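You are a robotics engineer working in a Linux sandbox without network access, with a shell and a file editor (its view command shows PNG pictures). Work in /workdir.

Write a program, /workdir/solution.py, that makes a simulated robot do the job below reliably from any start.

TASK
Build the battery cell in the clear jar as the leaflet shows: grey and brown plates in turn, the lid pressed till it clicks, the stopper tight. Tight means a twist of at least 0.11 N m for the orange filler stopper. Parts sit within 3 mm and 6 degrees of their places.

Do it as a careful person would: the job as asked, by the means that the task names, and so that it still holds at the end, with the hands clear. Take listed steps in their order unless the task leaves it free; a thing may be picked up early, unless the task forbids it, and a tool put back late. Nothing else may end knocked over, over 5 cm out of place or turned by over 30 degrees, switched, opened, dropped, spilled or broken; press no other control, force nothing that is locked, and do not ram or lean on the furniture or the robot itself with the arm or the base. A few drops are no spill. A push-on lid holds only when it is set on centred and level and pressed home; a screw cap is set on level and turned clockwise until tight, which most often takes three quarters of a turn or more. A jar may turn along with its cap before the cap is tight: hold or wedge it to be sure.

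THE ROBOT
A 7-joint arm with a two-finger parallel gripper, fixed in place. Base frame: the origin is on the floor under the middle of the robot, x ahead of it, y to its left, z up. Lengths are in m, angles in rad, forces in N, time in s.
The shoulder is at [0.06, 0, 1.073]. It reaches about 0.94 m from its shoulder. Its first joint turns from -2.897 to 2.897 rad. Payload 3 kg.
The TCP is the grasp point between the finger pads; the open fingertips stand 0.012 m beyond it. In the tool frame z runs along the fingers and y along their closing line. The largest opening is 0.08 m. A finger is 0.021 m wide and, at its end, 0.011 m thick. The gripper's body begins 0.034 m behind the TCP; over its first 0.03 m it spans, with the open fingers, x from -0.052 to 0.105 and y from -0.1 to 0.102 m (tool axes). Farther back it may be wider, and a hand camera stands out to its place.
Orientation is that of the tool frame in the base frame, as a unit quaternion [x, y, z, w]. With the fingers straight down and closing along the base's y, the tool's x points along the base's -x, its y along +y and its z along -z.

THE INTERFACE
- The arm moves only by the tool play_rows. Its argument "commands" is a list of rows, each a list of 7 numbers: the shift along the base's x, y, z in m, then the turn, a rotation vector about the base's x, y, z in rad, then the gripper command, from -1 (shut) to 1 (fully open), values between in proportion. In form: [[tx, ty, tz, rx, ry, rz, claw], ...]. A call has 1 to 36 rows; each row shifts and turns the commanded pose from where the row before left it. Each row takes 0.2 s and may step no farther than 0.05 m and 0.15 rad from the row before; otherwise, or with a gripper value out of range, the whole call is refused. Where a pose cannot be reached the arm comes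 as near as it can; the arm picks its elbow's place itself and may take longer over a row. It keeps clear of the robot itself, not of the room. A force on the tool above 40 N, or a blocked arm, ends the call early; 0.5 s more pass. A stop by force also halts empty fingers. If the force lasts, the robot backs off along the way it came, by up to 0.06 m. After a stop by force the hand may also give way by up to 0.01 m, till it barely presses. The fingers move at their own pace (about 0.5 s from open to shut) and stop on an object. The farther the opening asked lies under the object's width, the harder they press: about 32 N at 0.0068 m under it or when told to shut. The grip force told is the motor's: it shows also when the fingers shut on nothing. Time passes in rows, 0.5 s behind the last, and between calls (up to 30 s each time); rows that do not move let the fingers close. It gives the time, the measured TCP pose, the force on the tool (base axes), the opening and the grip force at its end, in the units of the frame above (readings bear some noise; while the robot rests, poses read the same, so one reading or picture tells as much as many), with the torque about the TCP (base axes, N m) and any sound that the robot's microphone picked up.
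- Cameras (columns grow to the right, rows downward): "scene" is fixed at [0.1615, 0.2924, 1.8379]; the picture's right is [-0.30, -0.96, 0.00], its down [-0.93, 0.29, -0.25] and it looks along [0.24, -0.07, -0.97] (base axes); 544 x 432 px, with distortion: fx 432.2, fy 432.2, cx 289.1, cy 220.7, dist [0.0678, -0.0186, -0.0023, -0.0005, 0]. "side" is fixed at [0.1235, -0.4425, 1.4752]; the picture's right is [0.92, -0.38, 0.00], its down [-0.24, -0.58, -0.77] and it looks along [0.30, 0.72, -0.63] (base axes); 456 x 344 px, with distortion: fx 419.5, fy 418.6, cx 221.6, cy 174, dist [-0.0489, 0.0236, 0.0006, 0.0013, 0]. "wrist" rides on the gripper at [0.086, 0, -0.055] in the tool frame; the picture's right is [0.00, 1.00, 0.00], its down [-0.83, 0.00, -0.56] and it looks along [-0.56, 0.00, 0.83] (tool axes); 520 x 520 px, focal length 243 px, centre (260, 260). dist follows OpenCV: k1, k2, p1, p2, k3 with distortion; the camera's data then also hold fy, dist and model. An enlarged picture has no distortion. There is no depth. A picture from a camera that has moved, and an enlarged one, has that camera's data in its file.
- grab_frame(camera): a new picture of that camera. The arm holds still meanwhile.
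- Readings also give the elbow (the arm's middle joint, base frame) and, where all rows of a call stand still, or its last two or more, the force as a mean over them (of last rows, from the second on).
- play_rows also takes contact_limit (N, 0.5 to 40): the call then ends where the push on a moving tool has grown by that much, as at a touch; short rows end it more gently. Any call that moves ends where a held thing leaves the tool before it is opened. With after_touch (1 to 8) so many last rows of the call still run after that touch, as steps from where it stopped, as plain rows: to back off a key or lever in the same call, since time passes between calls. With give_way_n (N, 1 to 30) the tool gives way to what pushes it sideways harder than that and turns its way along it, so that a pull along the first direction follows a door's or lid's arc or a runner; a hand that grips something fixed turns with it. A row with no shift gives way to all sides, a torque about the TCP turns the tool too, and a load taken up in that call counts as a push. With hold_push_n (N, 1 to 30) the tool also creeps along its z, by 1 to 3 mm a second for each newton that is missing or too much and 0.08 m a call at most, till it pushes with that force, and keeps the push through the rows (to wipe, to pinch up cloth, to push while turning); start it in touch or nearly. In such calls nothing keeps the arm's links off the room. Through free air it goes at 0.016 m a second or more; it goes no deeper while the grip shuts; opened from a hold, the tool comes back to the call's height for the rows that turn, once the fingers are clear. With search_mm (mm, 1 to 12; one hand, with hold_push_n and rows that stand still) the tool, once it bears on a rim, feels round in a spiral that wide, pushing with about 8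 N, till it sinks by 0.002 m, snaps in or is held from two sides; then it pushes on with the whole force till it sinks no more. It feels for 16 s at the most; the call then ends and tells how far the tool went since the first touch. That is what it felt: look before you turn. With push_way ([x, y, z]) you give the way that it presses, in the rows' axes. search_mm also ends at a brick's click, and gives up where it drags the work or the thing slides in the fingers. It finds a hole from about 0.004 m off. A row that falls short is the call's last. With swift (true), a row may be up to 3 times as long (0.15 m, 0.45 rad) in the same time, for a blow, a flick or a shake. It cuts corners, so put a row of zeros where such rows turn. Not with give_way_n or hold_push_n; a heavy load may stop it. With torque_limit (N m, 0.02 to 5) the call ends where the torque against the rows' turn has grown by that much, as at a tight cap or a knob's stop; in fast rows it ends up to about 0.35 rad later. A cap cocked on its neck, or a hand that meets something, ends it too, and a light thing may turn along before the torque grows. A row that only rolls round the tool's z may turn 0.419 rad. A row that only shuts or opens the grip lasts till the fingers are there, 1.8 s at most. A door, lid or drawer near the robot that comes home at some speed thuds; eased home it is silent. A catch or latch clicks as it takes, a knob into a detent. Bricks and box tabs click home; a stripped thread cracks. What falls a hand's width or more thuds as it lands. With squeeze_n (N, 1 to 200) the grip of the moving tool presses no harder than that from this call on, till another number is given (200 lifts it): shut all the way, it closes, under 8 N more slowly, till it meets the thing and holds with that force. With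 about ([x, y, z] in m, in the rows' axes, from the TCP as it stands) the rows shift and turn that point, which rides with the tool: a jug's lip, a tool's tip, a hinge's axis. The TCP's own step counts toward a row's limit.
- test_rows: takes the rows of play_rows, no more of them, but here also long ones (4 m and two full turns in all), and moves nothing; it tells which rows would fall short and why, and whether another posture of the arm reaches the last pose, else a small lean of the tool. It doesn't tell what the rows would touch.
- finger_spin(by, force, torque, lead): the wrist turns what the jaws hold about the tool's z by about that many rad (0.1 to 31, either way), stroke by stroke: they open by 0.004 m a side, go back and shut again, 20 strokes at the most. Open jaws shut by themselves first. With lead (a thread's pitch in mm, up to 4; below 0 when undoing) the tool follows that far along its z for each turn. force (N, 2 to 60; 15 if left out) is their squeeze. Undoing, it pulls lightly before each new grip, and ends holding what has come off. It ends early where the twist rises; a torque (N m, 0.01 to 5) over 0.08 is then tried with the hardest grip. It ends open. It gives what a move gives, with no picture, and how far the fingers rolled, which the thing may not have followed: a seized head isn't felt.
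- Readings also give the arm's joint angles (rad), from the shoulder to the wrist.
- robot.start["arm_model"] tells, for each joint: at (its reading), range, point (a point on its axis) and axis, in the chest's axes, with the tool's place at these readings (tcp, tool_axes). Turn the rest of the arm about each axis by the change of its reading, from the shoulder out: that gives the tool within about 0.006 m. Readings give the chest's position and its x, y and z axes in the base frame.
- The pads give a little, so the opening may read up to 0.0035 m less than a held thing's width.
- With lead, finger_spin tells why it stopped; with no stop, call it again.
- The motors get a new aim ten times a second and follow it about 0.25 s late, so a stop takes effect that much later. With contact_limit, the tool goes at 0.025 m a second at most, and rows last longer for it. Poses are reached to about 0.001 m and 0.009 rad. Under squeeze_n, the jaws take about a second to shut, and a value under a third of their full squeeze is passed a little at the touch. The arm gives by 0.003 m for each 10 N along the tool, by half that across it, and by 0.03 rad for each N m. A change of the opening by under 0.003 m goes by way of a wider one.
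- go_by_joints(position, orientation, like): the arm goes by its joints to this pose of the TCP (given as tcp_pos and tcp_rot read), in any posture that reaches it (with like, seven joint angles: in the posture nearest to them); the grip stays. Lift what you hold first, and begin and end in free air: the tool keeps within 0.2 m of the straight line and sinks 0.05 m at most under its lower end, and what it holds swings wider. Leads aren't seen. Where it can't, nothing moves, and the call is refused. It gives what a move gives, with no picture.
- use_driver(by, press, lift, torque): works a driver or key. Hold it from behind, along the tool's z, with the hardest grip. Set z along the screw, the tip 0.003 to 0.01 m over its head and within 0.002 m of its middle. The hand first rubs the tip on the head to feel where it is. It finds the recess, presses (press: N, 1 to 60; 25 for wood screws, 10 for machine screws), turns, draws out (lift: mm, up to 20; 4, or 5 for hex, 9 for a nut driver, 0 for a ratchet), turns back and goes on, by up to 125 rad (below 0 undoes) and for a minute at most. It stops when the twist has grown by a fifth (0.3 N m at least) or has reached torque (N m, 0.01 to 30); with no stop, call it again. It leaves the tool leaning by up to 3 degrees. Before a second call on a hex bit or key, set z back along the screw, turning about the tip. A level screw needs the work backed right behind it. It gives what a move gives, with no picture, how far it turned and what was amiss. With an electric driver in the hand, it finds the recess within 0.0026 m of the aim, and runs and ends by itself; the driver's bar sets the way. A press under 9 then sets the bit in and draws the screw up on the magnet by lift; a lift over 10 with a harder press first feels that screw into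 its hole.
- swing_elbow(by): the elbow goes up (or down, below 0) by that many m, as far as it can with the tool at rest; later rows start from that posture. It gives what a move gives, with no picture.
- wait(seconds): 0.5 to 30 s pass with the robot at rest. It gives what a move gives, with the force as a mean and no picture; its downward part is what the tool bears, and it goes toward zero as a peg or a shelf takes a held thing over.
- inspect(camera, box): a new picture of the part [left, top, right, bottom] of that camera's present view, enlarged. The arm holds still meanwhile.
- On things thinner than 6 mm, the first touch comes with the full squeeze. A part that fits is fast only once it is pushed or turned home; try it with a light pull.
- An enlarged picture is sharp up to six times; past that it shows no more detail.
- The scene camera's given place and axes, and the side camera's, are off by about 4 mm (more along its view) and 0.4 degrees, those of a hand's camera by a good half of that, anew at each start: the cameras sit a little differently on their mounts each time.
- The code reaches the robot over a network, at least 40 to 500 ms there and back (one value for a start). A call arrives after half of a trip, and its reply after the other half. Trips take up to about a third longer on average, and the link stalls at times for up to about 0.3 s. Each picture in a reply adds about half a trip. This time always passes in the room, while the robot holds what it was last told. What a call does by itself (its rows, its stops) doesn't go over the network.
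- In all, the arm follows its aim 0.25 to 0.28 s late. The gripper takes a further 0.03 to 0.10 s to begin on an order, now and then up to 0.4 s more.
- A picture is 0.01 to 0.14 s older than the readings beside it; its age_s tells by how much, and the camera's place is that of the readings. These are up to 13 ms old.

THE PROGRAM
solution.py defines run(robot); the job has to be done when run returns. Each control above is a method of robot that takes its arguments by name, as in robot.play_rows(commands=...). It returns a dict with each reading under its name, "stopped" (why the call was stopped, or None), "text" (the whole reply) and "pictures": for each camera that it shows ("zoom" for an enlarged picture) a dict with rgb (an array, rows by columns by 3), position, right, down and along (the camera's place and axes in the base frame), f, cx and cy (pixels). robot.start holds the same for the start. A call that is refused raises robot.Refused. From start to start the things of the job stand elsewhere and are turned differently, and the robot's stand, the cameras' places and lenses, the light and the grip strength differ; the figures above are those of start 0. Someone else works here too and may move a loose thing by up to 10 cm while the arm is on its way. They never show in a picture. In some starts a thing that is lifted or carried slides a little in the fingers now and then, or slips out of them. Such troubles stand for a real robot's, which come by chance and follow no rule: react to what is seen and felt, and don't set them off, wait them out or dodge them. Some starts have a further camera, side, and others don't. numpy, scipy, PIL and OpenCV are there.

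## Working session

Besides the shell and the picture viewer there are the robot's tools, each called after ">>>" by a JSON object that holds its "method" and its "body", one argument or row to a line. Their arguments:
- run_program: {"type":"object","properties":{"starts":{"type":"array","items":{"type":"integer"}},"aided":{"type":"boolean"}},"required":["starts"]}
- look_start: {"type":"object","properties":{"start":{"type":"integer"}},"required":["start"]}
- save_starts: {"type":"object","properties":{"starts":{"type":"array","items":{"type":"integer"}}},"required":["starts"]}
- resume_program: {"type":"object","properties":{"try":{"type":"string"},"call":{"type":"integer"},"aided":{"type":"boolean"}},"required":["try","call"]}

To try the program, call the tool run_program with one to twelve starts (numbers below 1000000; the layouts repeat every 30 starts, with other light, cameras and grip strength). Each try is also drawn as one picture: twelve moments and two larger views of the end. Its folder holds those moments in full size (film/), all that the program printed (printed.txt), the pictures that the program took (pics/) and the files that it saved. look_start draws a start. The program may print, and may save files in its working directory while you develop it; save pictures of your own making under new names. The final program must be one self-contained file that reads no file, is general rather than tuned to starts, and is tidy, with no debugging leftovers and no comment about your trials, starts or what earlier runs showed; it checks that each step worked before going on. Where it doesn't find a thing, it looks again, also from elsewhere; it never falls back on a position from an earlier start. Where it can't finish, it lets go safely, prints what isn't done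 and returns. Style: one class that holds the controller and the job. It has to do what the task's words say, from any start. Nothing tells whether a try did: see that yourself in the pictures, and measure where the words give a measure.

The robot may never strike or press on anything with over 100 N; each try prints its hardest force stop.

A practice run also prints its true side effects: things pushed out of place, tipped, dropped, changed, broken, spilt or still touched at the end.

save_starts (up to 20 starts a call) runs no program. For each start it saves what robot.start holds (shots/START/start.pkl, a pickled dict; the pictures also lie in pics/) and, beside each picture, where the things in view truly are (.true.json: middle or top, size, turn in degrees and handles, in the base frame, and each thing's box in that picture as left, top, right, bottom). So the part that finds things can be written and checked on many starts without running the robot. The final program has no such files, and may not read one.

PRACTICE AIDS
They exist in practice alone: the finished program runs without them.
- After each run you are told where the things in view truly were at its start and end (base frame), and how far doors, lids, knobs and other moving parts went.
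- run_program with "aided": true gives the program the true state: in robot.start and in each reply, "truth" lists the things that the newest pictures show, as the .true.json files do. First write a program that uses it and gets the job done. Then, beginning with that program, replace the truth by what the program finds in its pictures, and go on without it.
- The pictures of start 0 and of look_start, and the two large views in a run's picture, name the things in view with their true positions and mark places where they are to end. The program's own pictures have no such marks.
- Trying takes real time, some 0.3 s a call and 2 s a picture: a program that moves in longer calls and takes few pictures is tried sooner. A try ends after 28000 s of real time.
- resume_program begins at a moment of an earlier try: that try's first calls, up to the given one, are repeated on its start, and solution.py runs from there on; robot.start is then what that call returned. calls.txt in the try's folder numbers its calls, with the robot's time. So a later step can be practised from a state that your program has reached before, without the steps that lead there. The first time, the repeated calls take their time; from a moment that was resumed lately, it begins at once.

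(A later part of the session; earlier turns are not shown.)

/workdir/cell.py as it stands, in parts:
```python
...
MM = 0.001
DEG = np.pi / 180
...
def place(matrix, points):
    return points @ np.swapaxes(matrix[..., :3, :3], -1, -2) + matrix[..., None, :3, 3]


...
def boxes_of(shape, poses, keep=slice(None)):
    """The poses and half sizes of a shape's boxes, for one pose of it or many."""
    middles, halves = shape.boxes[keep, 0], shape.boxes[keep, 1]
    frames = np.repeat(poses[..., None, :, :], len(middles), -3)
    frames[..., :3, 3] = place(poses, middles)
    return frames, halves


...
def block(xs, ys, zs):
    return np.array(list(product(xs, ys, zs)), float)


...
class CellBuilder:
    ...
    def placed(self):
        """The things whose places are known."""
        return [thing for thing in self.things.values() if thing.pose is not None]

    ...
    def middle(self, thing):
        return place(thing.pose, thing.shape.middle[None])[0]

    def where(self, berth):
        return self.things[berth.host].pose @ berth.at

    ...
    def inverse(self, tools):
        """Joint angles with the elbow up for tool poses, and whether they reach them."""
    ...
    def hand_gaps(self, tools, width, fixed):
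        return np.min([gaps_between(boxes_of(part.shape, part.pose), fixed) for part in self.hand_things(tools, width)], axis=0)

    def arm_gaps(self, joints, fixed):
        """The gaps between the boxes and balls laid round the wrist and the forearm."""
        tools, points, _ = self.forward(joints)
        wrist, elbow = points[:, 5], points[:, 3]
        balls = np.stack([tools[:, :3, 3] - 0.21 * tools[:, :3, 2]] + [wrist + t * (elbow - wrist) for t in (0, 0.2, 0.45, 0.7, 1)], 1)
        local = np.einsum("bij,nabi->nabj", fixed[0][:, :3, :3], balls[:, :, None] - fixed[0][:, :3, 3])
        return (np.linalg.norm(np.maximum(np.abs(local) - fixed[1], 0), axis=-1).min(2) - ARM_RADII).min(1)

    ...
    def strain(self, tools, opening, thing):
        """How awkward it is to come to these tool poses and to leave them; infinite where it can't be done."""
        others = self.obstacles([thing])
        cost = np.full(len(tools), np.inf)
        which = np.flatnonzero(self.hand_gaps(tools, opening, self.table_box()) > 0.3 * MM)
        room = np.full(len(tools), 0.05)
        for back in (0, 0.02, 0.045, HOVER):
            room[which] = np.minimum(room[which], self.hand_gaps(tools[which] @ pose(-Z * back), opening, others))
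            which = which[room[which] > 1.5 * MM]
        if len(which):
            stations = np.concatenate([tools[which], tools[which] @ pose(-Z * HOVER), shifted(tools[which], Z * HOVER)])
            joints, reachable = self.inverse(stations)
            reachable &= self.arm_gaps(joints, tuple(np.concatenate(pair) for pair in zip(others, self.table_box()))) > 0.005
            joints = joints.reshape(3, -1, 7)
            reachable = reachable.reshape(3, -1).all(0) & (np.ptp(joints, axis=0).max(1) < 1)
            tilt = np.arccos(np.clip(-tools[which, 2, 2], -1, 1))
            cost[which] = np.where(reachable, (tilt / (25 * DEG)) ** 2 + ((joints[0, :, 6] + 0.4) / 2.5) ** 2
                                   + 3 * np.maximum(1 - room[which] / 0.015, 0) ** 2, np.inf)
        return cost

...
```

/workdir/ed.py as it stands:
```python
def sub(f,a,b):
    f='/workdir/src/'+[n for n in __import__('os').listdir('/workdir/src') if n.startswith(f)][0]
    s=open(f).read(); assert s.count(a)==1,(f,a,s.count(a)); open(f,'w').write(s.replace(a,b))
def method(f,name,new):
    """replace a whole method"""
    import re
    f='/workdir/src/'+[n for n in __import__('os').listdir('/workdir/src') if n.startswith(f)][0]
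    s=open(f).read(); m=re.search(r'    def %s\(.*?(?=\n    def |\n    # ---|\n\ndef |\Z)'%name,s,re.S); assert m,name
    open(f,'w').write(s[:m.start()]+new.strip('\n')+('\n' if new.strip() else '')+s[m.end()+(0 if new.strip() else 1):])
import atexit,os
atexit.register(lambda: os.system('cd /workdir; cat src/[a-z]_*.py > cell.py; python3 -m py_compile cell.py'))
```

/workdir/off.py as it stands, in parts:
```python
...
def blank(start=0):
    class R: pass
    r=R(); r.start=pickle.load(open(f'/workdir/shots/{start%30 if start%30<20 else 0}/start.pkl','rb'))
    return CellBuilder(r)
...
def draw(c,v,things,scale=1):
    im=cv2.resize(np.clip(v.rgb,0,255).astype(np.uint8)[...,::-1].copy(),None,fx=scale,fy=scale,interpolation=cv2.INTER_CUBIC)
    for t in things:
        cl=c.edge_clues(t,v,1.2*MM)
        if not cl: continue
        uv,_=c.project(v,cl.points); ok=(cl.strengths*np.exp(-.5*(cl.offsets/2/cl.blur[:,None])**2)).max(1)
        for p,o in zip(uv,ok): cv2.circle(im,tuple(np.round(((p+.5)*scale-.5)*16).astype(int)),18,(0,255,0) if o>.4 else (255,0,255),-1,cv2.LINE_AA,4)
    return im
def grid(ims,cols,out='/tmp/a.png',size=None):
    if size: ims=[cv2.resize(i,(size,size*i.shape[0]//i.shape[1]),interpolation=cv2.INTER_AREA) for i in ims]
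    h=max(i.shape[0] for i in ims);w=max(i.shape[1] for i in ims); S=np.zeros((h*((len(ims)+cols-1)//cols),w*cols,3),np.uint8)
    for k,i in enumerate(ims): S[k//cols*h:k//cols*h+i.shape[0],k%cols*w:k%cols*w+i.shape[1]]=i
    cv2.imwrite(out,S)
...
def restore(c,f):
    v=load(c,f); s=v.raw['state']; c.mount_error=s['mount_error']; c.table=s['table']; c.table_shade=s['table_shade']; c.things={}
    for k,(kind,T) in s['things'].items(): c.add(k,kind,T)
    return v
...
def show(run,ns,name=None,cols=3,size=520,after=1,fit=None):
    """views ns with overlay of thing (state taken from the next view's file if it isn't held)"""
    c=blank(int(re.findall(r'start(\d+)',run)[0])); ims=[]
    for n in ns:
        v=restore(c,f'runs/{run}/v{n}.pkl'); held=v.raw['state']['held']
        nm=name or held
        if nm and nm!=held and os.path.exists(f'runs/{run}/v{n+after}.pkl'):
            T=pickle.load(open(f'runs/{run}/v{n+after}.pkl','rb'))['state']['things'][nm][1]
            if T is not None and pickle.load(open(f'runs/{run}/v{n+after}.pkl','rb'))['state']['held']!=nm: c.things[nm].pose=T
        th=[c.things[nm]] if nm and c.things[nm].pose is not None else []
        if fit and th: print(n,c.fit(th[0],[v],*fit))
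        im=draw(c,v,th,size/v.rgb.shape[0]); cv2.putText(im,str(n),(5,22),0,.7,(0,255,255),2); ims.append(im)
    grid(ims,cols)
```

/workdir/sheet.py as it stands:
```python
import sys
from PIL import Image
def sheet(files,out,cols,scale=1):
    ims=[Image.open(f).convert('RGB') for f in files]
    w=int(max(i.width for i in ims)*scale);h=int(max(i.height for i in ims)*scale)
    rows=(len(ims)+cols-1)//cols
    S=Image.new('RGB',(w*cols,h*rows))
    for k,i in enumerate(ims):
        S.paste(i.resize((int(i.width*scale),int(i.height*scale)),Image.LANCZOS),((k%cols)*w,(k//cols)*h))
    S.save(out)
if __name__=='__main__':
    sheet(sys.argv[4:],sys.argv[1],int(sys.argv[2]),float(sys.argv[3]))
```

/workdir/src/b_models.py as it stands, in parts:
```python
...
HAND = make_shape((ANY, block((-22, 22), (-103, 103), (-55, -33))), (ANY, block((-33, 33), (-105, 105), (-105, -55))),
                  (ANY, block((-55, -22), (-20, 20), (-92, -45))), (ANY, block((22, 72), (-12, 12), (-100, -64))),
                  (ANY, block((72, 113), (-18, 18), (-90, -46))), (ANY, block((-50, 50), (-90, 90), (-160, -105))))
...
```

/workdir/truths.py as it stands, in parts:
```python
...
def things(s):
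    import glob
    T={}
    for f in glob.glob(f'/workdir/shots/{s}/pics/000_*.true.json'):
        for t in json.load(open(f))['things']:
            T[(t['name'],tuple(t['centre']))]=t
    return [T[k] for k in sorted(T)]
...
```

>>> {"method": "run_program", "body": {
  "starts": [0,3,16,12]
}}

```text
start 0: the program ran to its end; ended at 760 s after 261 calls; force stops 1, the hardest at 49 N; side effects: none; picture: runs/016_start0/film.png
truly, at the start (base frame, m): grey negative plate middle [0.325, 0.494, 0.794], turned -107.0 degrees; grey negative plate middle [0.364, 0.482, 0.794], turned -107.0 degrees; grey negative plate middle [0.402, 0.47, 0.794], turned -107.0 degrees; grey negative plate middle [0.44, 0.458, 0.794], turned -107.0 degrees; grey negative plate middle [0.478, 0.446, 0.794], turned -107.0 degrees; long post strap middle [0.658, 0.623, 0.758], turned -113.0 degrees; brown positive plate middle [0.4, -0.024, 0.794], turned -104.0 degrees; brown positive plate middle [0.438, -0.034, 0.794], turned -104.0 degrees; brown positive plate middle [0.477, -0.044, 0.794], turned -104.0 degrees; brown positive plate middle [0.516, -0.054, 0.794], turned -104.0 degrees; short post strap middle [0.331, 0.217, 0.758], turned -96.0 degrees; black cell lid middle [0.742, 0.04, 0.767], turned 116.0 degrees; orange filler stopper middle [0.611, 0.173, 0.754], turned 15.0 degrees; grey plate board middle [0.402, 0.47, 0.753], turned -107.0 degrees; clear cell jar middle [0.46, 0.25, 0.792], turned -90.0 degrees
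truly, at the end (base frame, m): grey negative plate middle [0.325, 0.494, 0.794], turned -107.0 degrees; grey negative plate middle [0.364, 0.482, 0.794], turned -107.0 degrees; grey negative plate middle [0.402, 0.47, 0.794], turned -107.0 degrees; grey negative plate middle [0.44, 0.458, 0.794], turned -107.0 degrees; grey negative plate middle [0.478, 0.446, 0.794], turned -107.0 degrees; long post strap middle [0.658, 0.623, 0.758], turned -113.0 degrees; brown positive plate middle [0.4, -0.024, 0.794], turned -104.0 degrees; brown positive plate middle [0.438, -0.034, 0.794], turned -104.0 degrees; brown positive plate middle [0.477, -0.044, 0.794], turned -104.0 degrees; brown positive plate middle [0.516, -0.054, 0.794], turned -104.0 degrees; short post strap middle [0.331, 0.217, 0.758], turned -96.0 degrees; black cell lid middle [0.46, 0.25, 0.854], turned -89.0 degrees; orange filler stopper middle [0.46, 0.25, 0.887], turned 17.0 degrees; clear cell jar middle [0.46, 0.25, 0.792], turned -89.0 degrees; vent rest middle [0.607, 0.108, 0.748], turned -76.0 degrees; grey plate board middle [0.402, 0.47, 0.753], turned -107.0 degrees

start 3: the program ran to its end; ended at 287 s after 80 calls; force stops 0; side effects: none; picture: runs/016_start3/film.png
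truly, at the start (base frame, m): grey negative plate middle [0.068, 0.592, 0.794], turned -42.0 degrees; grey negative plate middle [0.095, 0.621, 0.794], turned -42.0 degrees; grey negative plate middle [0.122, 0.651, 0.794], turned -42.0 degrees; grey negative plate middle [0.149, 0.68, 0.794], turned -42.0 degrees; grey negative plate middle [0.176, 0.71, 0.794], turned -42.0 degrees; long post strap middle [0.06, 0.807, 0.758], turned -54.0 degrees; brown positive plate middle [0.363, 0.276, 0.794], turned -48.0 degrees; brown positive plate middle [0.393, 0.302, 0.794], turned -48.0 degrees; brown positive plate middle [0.423, 0.329, 0.794], turned -48.0 degrees; brown positive plate middle [0.453, 0.356, 0.794], turned -48.0 degrees; short post strap middle [0.528, 0.484, 0.758], turned -111.0 degrees; black cell lid middle [0.254, 0.807, 0.767], turned 149.0 degrees; orange filler stopper middle [0.22, 0.427, 0.754], turned -90.0 degrees; clear cell jar middle [0.29, 0.502, 0.792], turned -45.0 degrees; brown plate board middle [0.408, 0.316, 0.753], turned -48.0 degrees; vent rest middle [0.449, 0.548, 0.748], turned -45.0 degrees
truly, at the end (base frame, m): grey negative plate middle [0.068, 0.592, 0.794], turned -42.0 degrees; grey negative plate middle [0.095, 0.621, 0.794], turned -42.0 degrees; grey negative plate middle [0.122, 0.651, 0.794], turned -42.0 degrees; grey negative plate middle [0.149, 0.68, 0.794], turned -42.0 degrees; grey negative plate middle [0.176, 0.71, 0.794], turned -42.0 degrees; long post strap middle [0.06, 0.807, 0.758], turned -54.0 degrees; brown positive plate middle [0.363, 0.276, 0.794], turned -48.0 degrees; brown positive plate middle [0.393, 0.302, 0.794], turned -48.0 degrees; brown positive plate middle [0.423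, 0.329, 0.794], turned -48.0 degrees; brown positive plate middle [0.453, 0.356, 0.794], turned -48.0 degrees; short post strap middle [0.528, 0.484, 0.758], turned -111.0 degrees; black cell lid middle [0.29, 0.502, 0.854], turned -44.0 degrees; orange filler stopper middle [0.29, 0.503, 0.887], turned -39.0 degrees; clear cell jar middle [0.29, 0.502, 0.792], turned -44.0 degrees; vent rest middle [0.449, 0.548, 0.748], turned -45.0 degrees; brown plate board middle [0.408, 0.316, 0.753], turned -48.0 degrees

start 16: the program ran to its end; ended at 463 s after 104 calls; force stops 0; side effects: none; picture: runs/016_start16/film.png
truly, at the start (base frame, m): grey negative plate middle [0.079, 0.593, 0.794], turned -44.0 degrees; grey negative plate middle [0.107, 0.622, 0.794], turned -44.0 degrees; grey negative plate middle [0.135, 0.65, 0.794], turned -44.0 degrees; grey negative plate middle [0.163, 0.679, 0.794], turned -44.0 degrees; grey negative plate middle [0.191, 0.707, 0.794], turned -44.0 degrees; long post strap middle [0.186, 0.346, 0.758], turned 75.0 degrees; brown positive plate middle [0.431, 0.285, 0.794], turned -63.0 degrees; brown positive plate middle [0.467, 0.303, 0.794], turned -63.0 degrees; brown positive plate middle [0.502, 0.322, 0.794], turned -63.0 degrees; brown positive plate middle [0.538, 0.34, 0.794], turned -63.0 degrees; short post strap middle [0.548, 0.14, 0.758], turned 105.0 degrees; black cell lid middle [0.057, 0.825, 0.767], turned 170.0 degrees; orange filler stopper middle [0.345, 0.37, 0.76], turned 99.0 degrees; grey plate board middle [0.135, 0.65, 0.753], turned -44.0 degrees
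truly, at the end (base frame, m): grey negative plate middle [0.079, 0.593, 0.794], turned -44.0 degrees; grey negative plate middle [0.107, 0.622, 0.794], turned -44.0 degrees; grey negative plate middle [0.135, 0.65, 0.794], turned -44.0 degrees; grey negative plate middle [0.163, 0.679, 0.794], turned -44.0 degrees; grey negative plate middle [0.191, 0.707, 0.794], turned -44.0 degrees; long post strap middle [0.186, 0.346, 0.758], turned 75.0 degrees; brown positive plate middle [0.431, 0.285, 0.794], turned -63.0 degrees; brown positive plate middle [0.467, 0.303, 0.794], turned -63.0 degrees; brown positive plate middle [0.502, 0.322, 0.794], turned -63.0 degrees; brown positive plate middle [0.538, 0.34, 0.794], turned -63.0 degrees; short post strap middle [0.548, 0.14, 0.758], turned 105.0 degrees; black cell lid middle [0.29, 0.432, 0.854], turned -45.0 degrees; orange filler stopper middle [0.345, 0.37, 0.76], turned 99.0 degrees; clear cell jar middle [0.29, 0.432, 0.792], turned -45.0 degrees; brown plate board middle [0.485, 0.312, 0.753], turned -63.0 degrees; vent rest middle [0.449, 0.477, 0.748], turned -45.0 degrees

start 12: the program ran to its end; ended at 487 s after 117 calls; force stops 0; side effects: none; picture: runs/016_start12/film.png
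truly, at the start (base frame, m): grey negative plate middle [0.382, 0.428, 0.794], turned -106.0 degrees; grey negative plate middle [0.421, 0.417, 0.794], turned -106.0 degrees; grey negative plate middle [0.459, 0.406, 0.794], turned -106.0 degrees; grey negative plate middle [0.497, 0.394, 0.794], turned -106.0 degrees; grey negative plate middle [0.536, 0.383, 0.794], turned -106.0 degrees; long post strap middle [0.464, 0.643, 0.758], turned -27.0 degrees; brown positive plate middle [0.558, 0.005, 0.794], turned -103.0 degrees; brown positive plate middle [0.597, -0.004, 0.794], turned -103.0 degrees; brown positive plate middle [0.636, -0.012, 0.794], turned -103.0 degrees; brown positive plate middle [0.675, -0.021, 0.794], turned -103.0 degrees; short post strap middle [0.486, -0.192, 0.758], turned 115.0 degrees; black cell lid middle [0.679, 0.244, 0.767], turned 8.0 degrees; orange filler stopper middle [0.618, 0.181, 0.754], turned -94.0 degrees; grey plate board middle [0.459, 0.406, 0.753], turned -106.0 degrees; clear cell jar middle [0.51, 0.2, 0.792], turned -90.0 degrees
truly, at the end (base frame, m): grey negative plate middle [0.382, 0.428, 0.794], turned -106.0 degrees; grey negative plate middle [0.421, 0.417, 0.794], turned -106.0 degrees; grey negative plate middle [0.459, 0.406, 0.794], turned -106.0 degrees; grey negative plate middle [0.497, 0.394, 0.794], turned -106.0 degrees; grey negative plate middle [0.536, 0.383, 0.794], turned -106.0 degrees; long post strap middle [0.464, 0.643, 0.758], turned -27.0 degrees; brown positive plate middle [0.558, 0.005, 0.794], turned -103.0 degrees; brown positive plate middle [0.597, -0.004, 0.794], turned -103.0 degrees; brown positive plate middle [0.636, -0.012, 0.794], turned -103.0 degrees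; brown positive plate middle [0.675, -0.021, 0.794], turned -103.0 degrees; short post strap middle [0.486, -0.192, 0.758], turned 115.0 degrees; black cell lid middle [0.51, 0.2, 0.854], turned -90.0 degrees; orange filler stopper middle [0.618, 0.181, 0.754], turned -94.0 degrees; vent rest middle [0.655, 0.12, 0.748], turned -90.0 degrees; clear cell jar middle [0.51, 0.2, 0.792], turned -90.0 degrees; brown plate board middle [0.617, -0.008, 0.753], turned -103.0 degrees
```

```bash
cd /workdir; for s in 0 3; do echo == $s; grep -v "find\|^ " runs/016_start$s/log.txt | cut -c1-330 | awk 'NR>2' | head -75; done
```

```text
== 0
[10|69] stock brown rack [1.9062727983941505, 1.5088898056216786]
[11|76] stock grey rack [1.8174339768369654, 1.5580202536391963]
[14|93] plan lid 0.38 (0.023600000000000003, array([ 0.,  0., -1.]), 'jar')
[15|128] confirm lid 0.8 0.87 [1.1 1.3 0.8 0.3 0.4 0.1]
[16|131] confirm lid 0.8 0.83 [ 0.2  0.   0.2 -0.2  0.1 -0. ]
[16|136] grip lid 0.024 [ 0.6  0.  -0.3 -0.1 -0.  -0. ]
[17|138] held lid [0.78, 0.73] 0.77 [-0.   0.2  0.4  0.1 -0.1  0.3]
[17|138] plan lid 0.21 (0.024, array([ 0.,  0., -1.]), 'jar')
[18|147] held lid [0.83, 0.78] 0.88 [ 0.  0. -0. -0. -0.  0.]
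[18|154] lower lid 6 1.9 [-0.7 -0.1  1.3] 
[19|154] held lid [0.81, 0.76] 0.86 [ 0.1 -0.1 -0.1  0.1  0.1  0.1]
[19|157] lower lid 12 2.0 [-0.6  0.7  2. ] 
[20|157] held lid [0.81, 0.77] 0.85 [ 0.  0.  0. -0.  0.  0.]
[20|160] HEARD snap
[20|160] lower lid 16 0.6 [-1.6 -0.9  0.9] snap
[21|164] confirm lid 0.78 0.82 [-0.3  0.4 -0.3 -0.1 -0.  -0.1]
[21|164] seated lid [ 0.   0.   0.3 -0.2 -0.3 -0.3]
[24|184] plan stopper 18.97 (0.0286, array([ 0., -1., -0.]), 'lid')
[25|223] confirm stopper 0.57 0.89 [-0.6  0.8  1.1 -0.5  0.1 -0.7]
[26|226] confirm stopper 0.62 0.86 [ 0.6 -0.5  0.1 -0.4 -0.1  0.7]
[26|232] grip stopper 0.0271 [ 1.4 -0.5  0.2  0.3 -0.2 -0.1]
[27|233] held stopper [0.57, 0.54] 0.73 [-1.3  0.2  0.   0.   0.3 -0.1]
[27|233] plan stopper 14.79 (0.0271, array([-0., -1., -0.]), 'lid')
[28|263] held stopper [0.72, 0.69] 0.86 [ 0.2 -0.   0.8  0.3 -1.1  0. ]
[28|268] lower stopper 6 8.6 [-0.4 -0.4  0.3] 
[29|268] held stopper [0.73, 0.69] 0.88 [-0.  -0.   0.2  0.  -0.5 -0. ]
[30|271] held stopper [0.74, 0.69] 0.87 [ 0.   0.   0.2 -0.3 -0.5 -0. ]
[30|275] lower stopper 6 10.2 [-0.6 -0.2  2.9] 
[31|275] held stopper [0.74, 0.7] 0.86 [-0.1  0.   0.  -0.1 -0.2  0. ]
[32|278] held stopper [0.72, 0.68] 0.86 [-0.   0.1  0.  -0.2 -0.2 -0. ]
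[32|282] lower stopper 6 10.7 [-0.2 -0.8 -1. ] 
[33|282] held stopper [0.72, 0.68] 0.86 [-0.   0.1 -0.  -0.2 -0.  -0. ]
[34|284] held stopper [0.72, 0.68] 0.85 [-0.   0.   0.  -0.1 -0.1 -0. ]
[34|289] lower stopper 6 11.9 [-1.6 -1.1  8.4] 
[35|289] held stopper [0.75, 0.7] 0.86 [ 0.   0.   0.  -0.1  0.  -0. ]
[36|291] held stopper [0.74, 0.69] 0.86 [ 0.   0.   0.  -0.1  0.  -0. ]
[36|296] lower stopper 6 11.1 [-0.7  0.2 -0.3] 
[37|296] held stopper [0.74, 0.69] 0.86 [-0.  0. -0.  0. -0. -0.]
[38|300] held stopper [0.73, 0.68] 0.86 [ 0.  -0.   0.  -0.   0.1 -0. ]
[38|304] lower stopper 6 11.1 [0.4 0.3 1.5] 
[39|304] held stopper [0.73, 0.69] 0.85 [ 0.   0.   0.   0.   0.1 -0. ]
Trying again, as the stopper does not go into its place.
[40|306] held stopper [0.73, 0.67] 0.86 [-0.1  0.  -0.   0.  -0.1 -0. ]
[40|306] plan stopper 16.07 (0.0271, array([-0., -1.,  0.]), 'lid')
[41|323] held stopper [0.72, 0.67] 0.85 [ 0.  -0.   0.  -0.  -0.1 -0. ]
[41|327] lower stopper 6 11.1 [-2.6 -0.4  4.6] 
[42|327] held stopper [0.73, 0.68] 0.84 [-0.  -0.  -0.   0.1  0.  -0. ]
[43|330] held stopper [0.74, 0.68] 0.85 [-0.   0.   0.  -0.1 -0.1 -0. ]
[43|334] lower stopper 6 11.4 [-4.8 -1.7 10.1] 
[44|334] held stopper [0.75, 0.7] 0.86 [-0. -0. -0.  0.  0. -0.]
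[45|337] held stopper [0.72, 0.68] 0.87 [ 0.   0.1  0.  -0.1 -0.  -0. ]
[45|341] lower stopper 6 10.0 [0.2 0.  1. ] 
[46|341] held stopper [0.74, 0.69] 0.85 [-0.  -0.1 -0.   0.1 -0.1 -0. ]
[47|343] held stopper [0.72, 0.68] 0.86 [-0.  0. -0. -0.  0. -0.]
[47|347] lower stopper 6 11.4 [-1.   0.8  3.3] 
[48|347] held stopper [0.73, 0.68] 0.85 [ 0.   0.   0.  -0.   0.1 -0. ]
[49|350] held stopper [0.73, 0.68] 0.86 [ 0. -0.  0.  0. -0. -0.]
[49|354] lower stopper 6 11.5 [-2.4  1.4  8.4] 
[50|354] held stopper [0.75, 0.7] 0.86 [-0.  -0.  -0.   0.1  0.1 -0. ]
[51|358] held stopper [0.73, 0.68] 0.85 [-0.   0.   0.   0.1 -0.  -0. ]
[51|362] lower stopper 6 10.5 [-3.1 -0.3  9.2] 
[52|362] held stopper [0.75, 0.7] 0.86 [ 0.   0.   0.  -0.1  0.  -0. ]
Trying again, as the stopper does not go into its place.
[53|364] held stopper [0.73, 0.67] 0.85 [-0.  -0.  -0.  -0.1  0.  -0. ]
[53|364] plan stopper 16.08 (0.0271, array([-0., -1.,  0.]), 'lid')
[54|387] held stopper [0.72, 0.67] 0.85 [ 0. -0.  0.  0. -0. -0.]
[54|391] lower stopper 6 10.3 [-1.6 -2.2  2.7] 
[55|391] held stopper [0.74, 0.69] 0.86 [ 0.   0.1  0.  -0.1  0.  -0. ]
[56|395] held stopper [0.72, 0.67] 0.86 [-0.  -0.  -0.  -0.  -0.1 -0. ]
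[56|400] lower stopper 6 10.5 [-2.  -0.5  1.5] 
[57|400] held stopper [0.75, 0.7] 0.86 [-0.  -0.  -0.   0.1  0.  -0. ]
[58|402] held stopper [0.72, 0.68] 0.86 [-0.  -0.  -0.   0.  -0.1 -0. ]
[58|406] lower stopper 6 9.9 [-0.2  0.3  1.6] 
[59|406] held stopper [0.75, 0.7] 0.85 [-0.  -0.1 -0.   0.1  0.  -0. ]
[60|409] held stopper [0.73, 0.67] 0.86 [-0.   0.   0.   0.  -0.1 -0. ]
== 3
[10|59] stock brown rack [1.8854461729989205, 1.4956852713319684]
[11|65] stock grey rack [1.8116588968999452, 1.59717886808648]
[14|79] plan lid 1.2 (0.023600000000000003, array([-0. , -0.2, -1. ]), 'jar')
[15|117] confirm lid 0.73 0.71 [ 0.3  3.5  0.1 -0.1 -0.3 -0.4]
[16|120] confirm lid 0.71 0.78 [-0.3  0.2  0.5  0.1  0.1 -0.1]
[16|124] grip lid 0.0236 [ 0.9 -0.   0.4  0.1  0.2 -0.2]
[17|125] held lid [0.74, 0.69] 0.82 [-0.1  0.3  0.2 -0.2 -0.2  0.2]
[17|125] plan lid 0.3 (0.0236, array([-0. , -0.2, -1. ]), 'jar')
[18|137] held lid [0.83, 0.79] 0.89 [ 0.  -0.1  0.2  0.2  0.2  0. ]
[18|143] lower lid 6 1.4 [-0.3  0.1  0.5] 
[18|146] HEARD snap
[18|146] press 15 0.8817 [0.  0.1 0.1] snap
[19|148] confirm lid 0.81 0.84 [-0.3 -0.4  0.2 -0.4  0.5 -0.2]
[19|148] seated lid [ 0.2 -0.4  0.2 -0.2  0.2 -0.3]
[22|160] plan stopper 1.23 (0.0286, array([ 0.2, -0.1, -1. ]), 'lid')
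[23|191] confirm stopper 0.67 0.89 [-0.6 -0.5  0.7 -0.6  0.2 -1.3]
[24|193] confirm stopper 0.59 0.87 [-0.   0.3  0.3  0.7 -0.4  0.1]
[24|198] grip stopper 0.0272 [-0.3  0.3 -0.2 -0.  -0.1 -0.3]
[25|200] held stopper [0.52, 0.46] 0.77 [ 0.2  0.4 -0.2  0.2 -0.2 -0. ]
[25|200] plan stopper 0.92 (0.0272, array([ 0.1, -0.1, -1. ]), 'lid')
[26|204] held stopper [0.59, 0.54] 0.8 [ 0.4  0.1 -0.2 -0.3  0.6 -0. ]
[26|208] lower stopper 6 0.3 [-0.3  0.  -0.1] 
[27|212] confirm stopper 0.76 0.95 [ 0.5  0.5 -0.4 -0.3  0.1  0.2]
[27|212] seated stopper [ 0.4  0.3 -0.1 -0.6 -0.3  0.2]
[27|284] STOPPED the twist at the wrist rose to the torque asked for
[27|284] spin {'stopped': 'the twist at the wrist rose to the torque asked for', 'time': 283.6, 'tcp_pos': [0.2903, 0.5023, 0.8956], 'tcp_rot': [0.789, -0.614, -0.003, 0.002], 'force': [0.4, 0.1, -0.2], 'mean force': [0.14, 0.02, -0.22], 'wrist_torque': [0.03, 0.0, 0.05], 'width': 0.0438, 'finger_force': 0.0, 'fingers rolled': 1
[28|287] confirm stopper 0.78 0.94 [ 0.  -0.3 -5.9 -0.1 -0.2 -0.3]
[28|287] seated stopper [ 0.4  0.  -5.9 -0.6 -0.4 -0.1]
real 353 cpu 111
```

```bash
cd /workdir; grep "spin" runs/016_start{0,3}/log.txt | cut -c300-600; tail -22 runs/016_start0/log.txt | grep -v "^ " | cut -c1-160; grep -n "STOPPED" -B2 -A3 runs/016_start0/log.txt | cut -c1-160 | head -14; for s in 16 12; do echo == $s; sed -n '/seated lid/,$p' runs/016_start$s/log.txt | grep -v "^ " | cut -c1-200 | head -14; done
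```

```text
th': 0.0424, 'finger_force': 0.0, 'stops so far': '1, the hardest at 49 N', 'fingers rolled': 12.078, 'strokes': 7}
idth': 0.0438, 'finger_force': 0.0, 'fingers rolled': 11.746, 'strokes': 6}
[90|570] held stopper [0.52, 0.51] 0.71 [-1.5  0.1  0.3 -0.   1.1  0.1]
[90|575] lower stopper 6 1.3 [ 0.9 -0.9  0.9] 
[91|578] confirm stopper 0.5 0.88 [-1.4 -1.3 -0.2 -0.9 -0.3 -1. ]
[94|591] find stopper True [(1.0, 0.89, 0.54), (1.0, 0.86, 0.54), (0.99, 0.88, 0.53), (0.96, 0.84, 0.53), (0.97, 0.85, 0.54), (0.97, 0.85, 0.54), (0.98, 0.84, 0
[94|591] find stopper False [(1.0, 0.71, 0.26), (0.95, 0.67, 0.26)]
[94|591] find stopper False [(1.0, 0.83, 0.53)]
[94|591] find stopper False [(0.97, 0.74, 0.26), (1.0, 0.76, 0.26), (0.96, 0.73, 0.26)]
[94|591] plan stopper 13.38 (0.0286, array([ 0. , -1. , -0.2]), 'lid')
[95|627] confirm stopper 0.54 0.91 [-0.3  0.1  1.2 -1.3 -1.5 -0.1]
[96|630] confirm stopper 0.55 0.85 [ 1.1 -0.3 -0.5  0.7  1.   0.3]
[96|636] grip stopper 0.0272 [ 0.8  0.  -0.5  0.   0.1 -0. ]
[97|638] held stopper [0.48, 0.85] 0.72 [-3.5 -0.1 -1.5  0.4 -6.6  1. ]
[97|638] plan stopper 13.17 (0.0272, array([-0. , -1. , -0.1]), 'lid')
[98|669] held stopper [0.62, 0.6] 0.81 [ 0.8  0.2 -1.8 -0.3  2.   0. ]
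[98|675] lower stopper 6 -0.9 [-0.7 -0.8  4.3] 
[99|679] confirm stopper 0.79 0.91 [ 0.5 -0.6  0.4  0.1 -1.9  0.1]
[99|679] seated stopper [ 1.3 -0.1 -0.5  0.6 -2.   0.1]
[99|756] STOPPED the twist at the wrist rose to the torque asked for
[99|756] spin {'stopped': 'the twist at the wrist rose to the torque asked for', 'time': 755.9, 'tcp_pos': [0.46, 0.2505, 0.8948], 'tcp_rot': [0.729, -0.685, 0.
[100|759] confirm stopper 0.82 0.96 [-2.4 -1.1 -5.8 -1.2  1.6 -0.1]
[100|759] seated stopper [-0.7 -0.8 -6.3 -0.6 -0.5  0.1]
real 950 cpu 321
134-[87|535] held stopper [0.73, 0.69] 0.86 [ 0.1  0.   0.  -0.   0.1 -0. ]
135-[88|538] held stopper [0.74, 0.69] 0.87 [-0.  -0.   0.   0.  -0.2 -0. ]
136:[88|540] STOPPED stopped in row 3: the force on the tool passed its limit at 49 N (the readings are from after the stop); the commanded pose is now the meas
137-Trying again, as the hand met something (stopped in row 3: the force on the tool passed its limit at 49 N (the readings are from after the stop); the comman
138-[89|540] held stopper [0.73, 0.69] 0.86 [-0.   0.  -0.  -0.1 -0.   0. ]
139-[89|540] plan stopper 46.7 (0.0271, array([-0., -1.,  0.]), 'base')
--
155-[99|679] confirm stopper 0.79 0.91 [ 0.5 -0.6  0.4  0.1 -1.9  0.1]
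156-[99|679] seated stopper [ 1.3 -0.1 -0.5  0.6 -2.   0.1]
157:[99|756] STOPPED the twist at the wrist rose to the torque asked for
158-[99|756] spin {'stopped': 'the twist at the wrist rose to the torque asked for', 'time': 755.9, 'tcp_pos': [0.46, 0.2505, 0.8948], 'tcp_rot': [0.729, -0.685
159-[100|759] confirm stopper 0.82 0.96 [-2.4 -1.1 -5.8 -1.2  1.6 -0.1]
160-[100|759] seated stopper [-0.7 -0.8 -6.3 -0.6 -0.5  0.1]
== 16
[19|154] seated lid [-0.5  0.1  0.3 -0.1  0.5  0. ]
[22|165] find stopper True [(0.96, 0.88, 0.68), (1.0, 0.91, 0.53), (0.99, 0.92, 0.53), (0.98, 0.89, 0.53), (0.99, 0.9, 0.53), (0.97, 0.88, 0.68), (0.97, 0.9, 0.53), (0.99, 0.9, 0.68), (0.97, 0.87, 0.6
[22|165] find stopper False [(1.0, 0.88, 0.47), (0.98, 0.86, 0.47), (0.99, 0.87, 0.47), (0.98, 0.87, 0.47)]
[22|165] find stopper False [(0.97, 0.87, 0.19), (1.0, 0.88, 0.25), (0.98, 0.84, 0.23)]
[22|165] find stopper False [(0.96, 0.81, 0.18), (0.99, 0.83, 0.18), (1.0, 0.82, 0.19), (0.99, 0.82, 0.18)]
[22|165] plan stopper inf None
Trying again, as there is no way to take a stopper.
[25|202] find stopper True [(0.98, 0.9, 0.68), (0.98, 0.89, 0.52), (0.97, 0.89, 0.51), (1.0, 0.91, 0.53), (1.0, 0.9, 0.53), (1.0, 0.9, 0.52), (1.0, 0.92, 0.52), (0.97, 0.88, 0.67), (0.99, 0.91, 0.53)]
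[25|202] find stopper False [(1.0, 0.88, 0.48), (0.99, 0.88, 0.48), (0.96, 0.85, 0.48), (0.95, 0.83, 0.47)]
[25|202] find stopper False [(1.0, 0.87, 0.24), (1.0, 0.89, 0.24), (0.96, 0.83, 0.19)]
[25|202] find stopper False [(1.0, 0.86, 0.18), (0.99, 0.82, 0.17), (0.98, 0.83, 0.17)]
[25|202] plan stopper inf None
Trying again, as there is no way to take a stopper.
[28|237] find stopper True [(0.98, 0.94, 0.67), (0.96, 0.9, 0.68), (1.0, 0.93, 0.53), (0.98, 0.91, 0.56), (0.98, 0.93, 0.54), (1.0, 0.93, 0.54), (0.96, 0.93, 0.54), (0.98, 0.93, 0.67), (0.99, 0.93, 0.
== 12
[24|191] seated lid [-0.3  0.5  0.2 -0.   0.4 -0.1]
[27|202] find stopper True [(0.98, 0.89, 0.55), (0.98, 0.9, 0.56), (1.0, 0.9, 0.55), (0.98, 0.91, 0.55), (0.98, 0.91, 0.55), (0.99, 0.89, 0.53), (0.98, 0.9, 0.55), (0.97, 0.9, 0.53), (0.96, 0.88, 0.54
[27|202] find stopper False [(0.98, 0.66, 0.3), (0.99, 0.65, 0.3), (1.0, 0.67, 0.3), (1.0, 0.67, 0.29)]
[27|202] find stopper False [(1.0, 0.83, 0.49)]
[27|202] find stopper False [(1.0, 0.75, 0.31), (1.0, 0.75, 0.32), (0.95, 0.72, 0.31)]
[27|202] plan stopper inf None
Trying again, as there is no way to take a stopper.
[30|236] find stopper True [(0.95, 0.91, 0.56), (0.97, 0.9, 0.56), (1.0, 0.92, 0.56), (0.97, 0.91, 0.57), (0.95, 0.9, 0.56), (0.99, 0.92, 0.57), (0.98, 0.91, 0.57), (0.96, 0.91, 0.57), (0.97, 0.89, 0.
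[30|236] find stopper False [(0.95, 0.65, 0.3), (0.97, 0.66, 0.3), (1.0, 0.69, 0.29), (0.99, 0.68, 0.29)]
[30|236] find stopper False [(1.0, 0.82, 0.49)]
[30|236] find stopper False [(0.95, 0.73, 0.31), (1.0, 0.77, 0.31)]
[30|236] plan stopper inf None
Trying again, as there is no way to take a stopper.
[33|266] find stopper True [(1.0, 0.89, 0.54), (1.0, 0.9, 0.55), (0.99, 0.88, 0.55), (0.97, 0.87, 0.53), (0.99, 0.89, 0.55), (0.98, 0.89, 0.53), (0.96, 0.86, 0.55), (1.0, 0.89, 0.54), (0.98, 0.88, 0.5
```

```bash
cd /workdir; cat > /tmp/t.py <<'E'
from off import *
ims=[]
for run,s,ns in (('016_start0',0,(22,26,28,29)),('016_start16',16,(21,22)),('016_start12',12,(22,23))):
  c=blank(s)
  for n in ns:
    v=restore(c,f'runs/{run}/v{n}.pkl'); th=c.things['stopper']
    im=draw(c,v,[th] if th.pose is not None else [],420/v.rgb.shape[0]); cv2.putText(im,f'{s}:{n}',(5,22),0,.7,(0,255,255),2); ims.append(im)
grid(ims,4)
E
python3 - < /tmp/t.py
```

```text
(no output)
```

View /tmp/a.png

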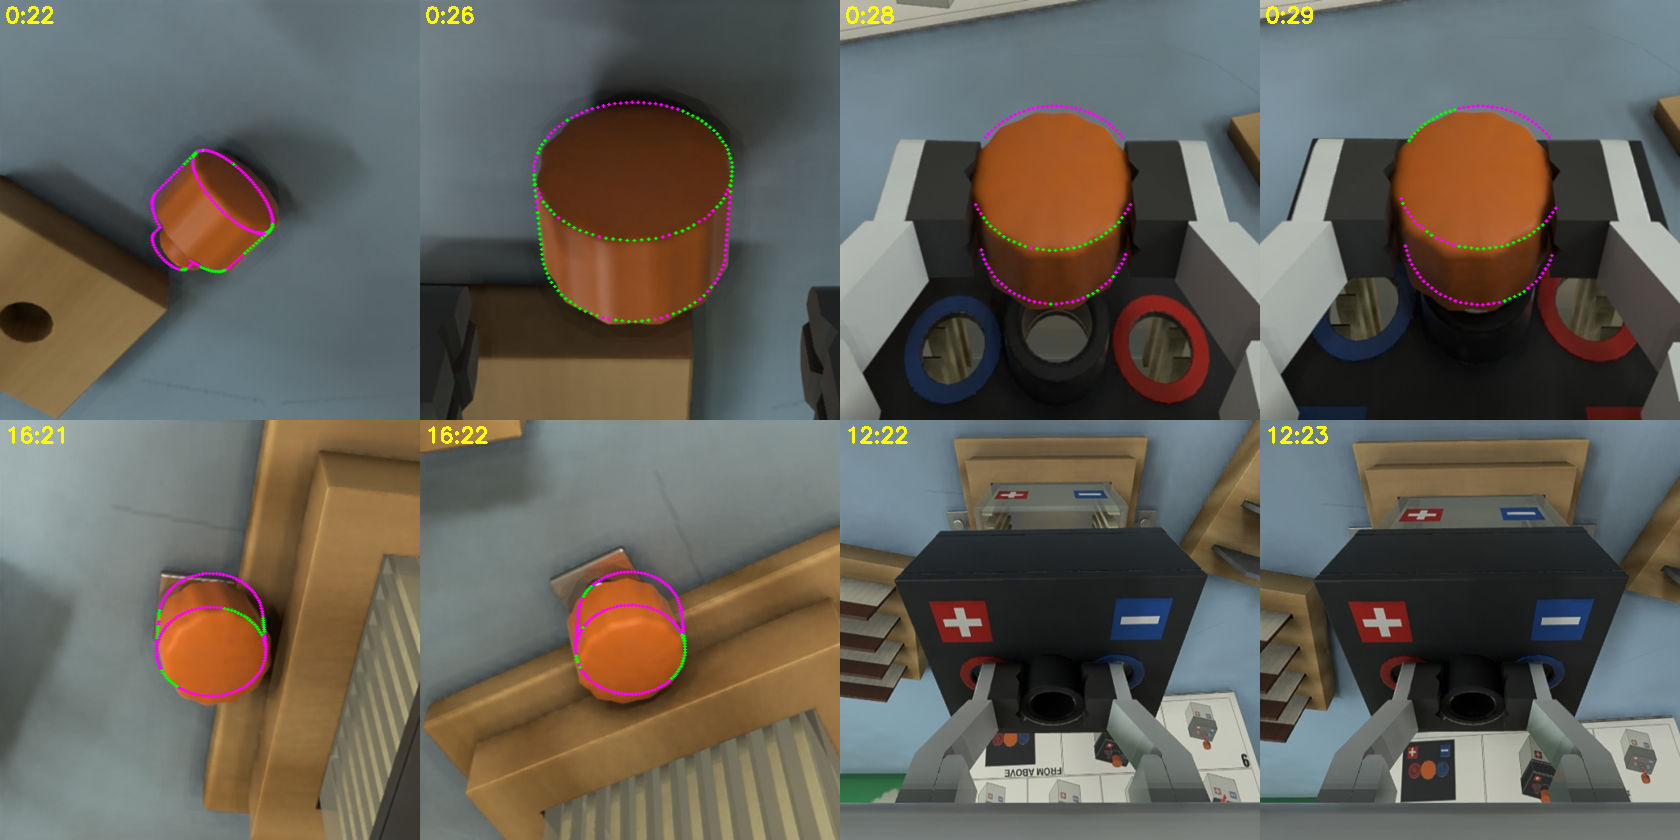

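```bash
cd /workdir; cat > /tmp/t.py <<'E'
from off import *
c=blank(0)
for n in (29,31,33,35,37,42,44,88,89,98,99):
    v=restore(c,f'runs/016_start0/v{n}.pkl'); L=c.things['lid'].pose
    P=place(np.linalg.inv(c.tool)@L,block((-48,48),(-45,45),(41,))*MM)/MM
    P=P[np.argsort(P[:,2])][:2]
    js=c.inverse(c.tool[None])[0]
    gaps={t.name:round(float(min(c.hand_gaps(c.tool[None],.028,boxes_of(t.shape,t.pose))[0],c.arm_gaps(js,boxes_of(t.shape,t.pose))[0])/MM),1) for t in c.placed()}
    print(n,P.round(1).tolist(),{k:g for k,g in gaps.items() if g<25 and k!='stopper'})
print(c.tool)
E
python3 - < /tmp/t.py; ls runs/016_start0/film; python3 sheet.py /tmp/a.png 2 1 runs/016_start0/film/$(ls runs/016_start0/film | sed -n 6p) runs/016_start0/film/$(ls runs/016_start0/film | sed -n 7p)
```

```text
29 [[-39.4, -48.4, -41.2], [-40.2, 47.6, -41.1]] {'base': 19.7, 'jar': 19.7, 'lid': 3.6}
31 [[-40.9, -48.2, -41.8], [-40.9, 47.8, -41.2]] {'base': 21.0, 'jar': 21.0, 'lid': 2.9}
33 [[-41.4, -48.3, -42.1], [-41.2, 47.7, -41.2]] {'base': 21.4, 'jar': 21.4, 'lid': 2.7}
35 [[-42.4, -47.6, -43.8], [-42.1, 48.4, -42.9]] {'base': 22.4, 'jar': 22.4, 'lid': 0.9}
37 [[-41.8, -47.0, -42.3], [-41.3, 49.0, -41.6]] {'base': 21.6, 'jar': 22.1, 'lid': 2.4}
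42 [[-41.7, -47.5, -42.5], [-41.0, 48.5, -41.3]] {'base': 21.4, 'jar': 21.9, 'lid': 2.2}
44 [[-42.6, -46.8, -42.7], [-41.1, 49.2, -40.9]] {'base': 21.7, 'jar': 21.8, 'lid': 2.3}
88 [[-55.6, -45.6, -47.1], [-53.9, 50.3, -44.1]] {'lid': -0.5}
89 [[-52.2, -43.9, -46.5], [-49.9, 52.1, -43.5]] {'lid': -0.9}
98 [[-63.8, -47.8, -38.5], [-65.1, 48.2, -37.4]] {'lid': 9.6}
99 [[-33.1, -48.4, 7.1], [-34.6, 47.6, 7.8]] {'lid': 23.9}
[[-0.09 -0.   -1.    0.51]
 [-0.01  1.   -0.    0.25]
 [ 1.    0.01 -0.09  0.9 ]
 [ 0.    0.    0.    1.  ]]
00_0s.png
01_46s.png
02_76s.png
03_128s.png
04_155s.png
05_216s.png
06_274s.png
07_341s.png
08_409s.png
09_480s.png
10_628s.png
11_760s.png
```

View /tmp/a.png

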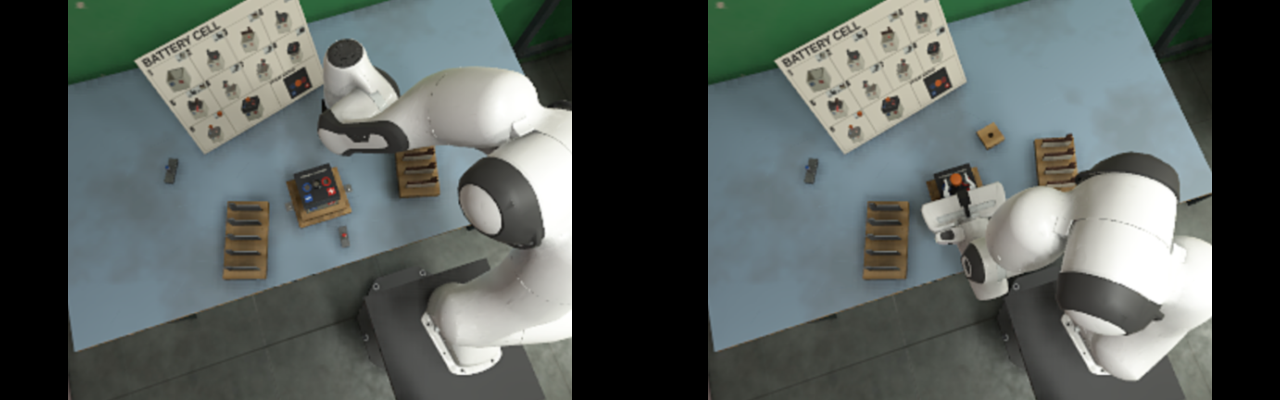

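```bash
cd /workdir; cat truths.py; python3 - <<'E'
from ed import *
sub('b','block((-55, -22), (-20, 20), (-92, -45))','block((-55, -22), (-25, 25), (-92, -39))')
sub('e','cost[which] = np.where(reachable, (tilt / (25 * DEG)) ** 2','x') if 0 else 0
sub('f','(tilt / (25 * DEG)) ** 2 + ((joints','(tilt / (25 * DEG)) ** 2 + (tilt / (50 * DEG)) ** 4 + ((joints')
E
cat > /tmp/t.py <<'E'
from off import *
import truths
np.set_printoptions(precision=3)
for run,s in (('015_start4',4),('016_start0',0),('016_start3',3),('016_start12',12),('016_start16',16)):
    c=blank(s); restore(c,f'runs/{run}/v15.pkl'); L=c.things['leaflet'].pose
    t=[t for t in truths.things(s) if t['name']=='leaflet']
    print(s,L[:3,3],np.degrees(np.arctan2(L[1,0],L[0,0])),c.middle(c.things['leaflet']),[{k:v for k,v in x.items() if k!='box'} for x in t])
print([ (s,len(truths.things(s))) for s in range(20)])
print([t for t in truths.things(0) if 'stopper' in t['name']])
E
python3 - < /tmp/t.py
```

```text
import json,pickle,numpy as np
def things(s):
    import glob
    T={}
    for f in glob.glob(f'/workdir/shots/{s}/pics/000_*.true.json'):
        for t in json.load(open(f))['things']:
            T[(t['name'],tuple(t['centre']))]=t
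    return [T[k] for k in sorted(T)]
if __name__=='__main__':
  names=set()
  for s in range(20):
    T=things(s)
    names|={t['name'] for t in T}
    j=([t for t in T if 'jar' in t['name']] or [dict(centre=[0,0,0],yaw=0)])[0]
    a=np.radians(j['yaw']);R=np.array([[np.cos(a),np.sin(a)],[-np.sin(a),np.cos(a)]])
    o=f"{s} jar {j['centre'][:2]} {j['yaw']:.0f} "
    for n in ['grey neg','brown pos','long','short','lid','stopper','rest']:
        L=[t for t in T if n in t['name']]
        if not L: o+=f'| {n} none';continue
        c=np.mean([t['centre'] for t in L],0)
        r=R@(c[:2]-j['centre'][:2])
        o+=f"| {n[:5]}{len(L) if len(L)>1 else ''} {r[0]*100:.0f},{r[1]*100:.0f} r{np.hypot(c[0]-.06,c[1]):.2f} y{(L[0]['yaw']-j['yaw']+180)%360-180:.0f}"+(f" T{L[0]['tilt']}" if L[0]['tilt'] else '')
    print(o)
  print(names)
4 [0.809 0.205 0.739] -92.03815669457073 [0.887 0.202 0.869] []
0 [0.746 0.324 0.739] -73.69417305707572 [0.821 0.346 0.87 ] []
3 [0.526 0.691 0.739] -53.62750906326471 [0.589 0.738 0.87 ] []
12 [0.787 0.254 0.739] -84.26333461899674 [0.866 0.261 0.87 ] []
16 [0.554 0.546 0.739] -57.08003157966414 [0.62  0.589 0.87 ] []
[(0, 15), (1, 15), (2, 15), (3, 16), (4, 15), (5, 15), (6, 15), (7, 14), (8, 16), (9, 14), (10, 16), (11, 16), (12, 15), (13, 14), (14, 16), (15, 13), (16, 14), (17, 15), (18, 14), (19, 15)]
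[{'name': 'orange filler stopper', 'centre': [0.611, 0.173, 0.754], 'size': [0.029, 0.029, 0.029], 'yaw': 15.0, 'tilt': 90, 'foot_top_z': [0.736, 0.772], 'box': [275, 146, 287, 159]}]
```

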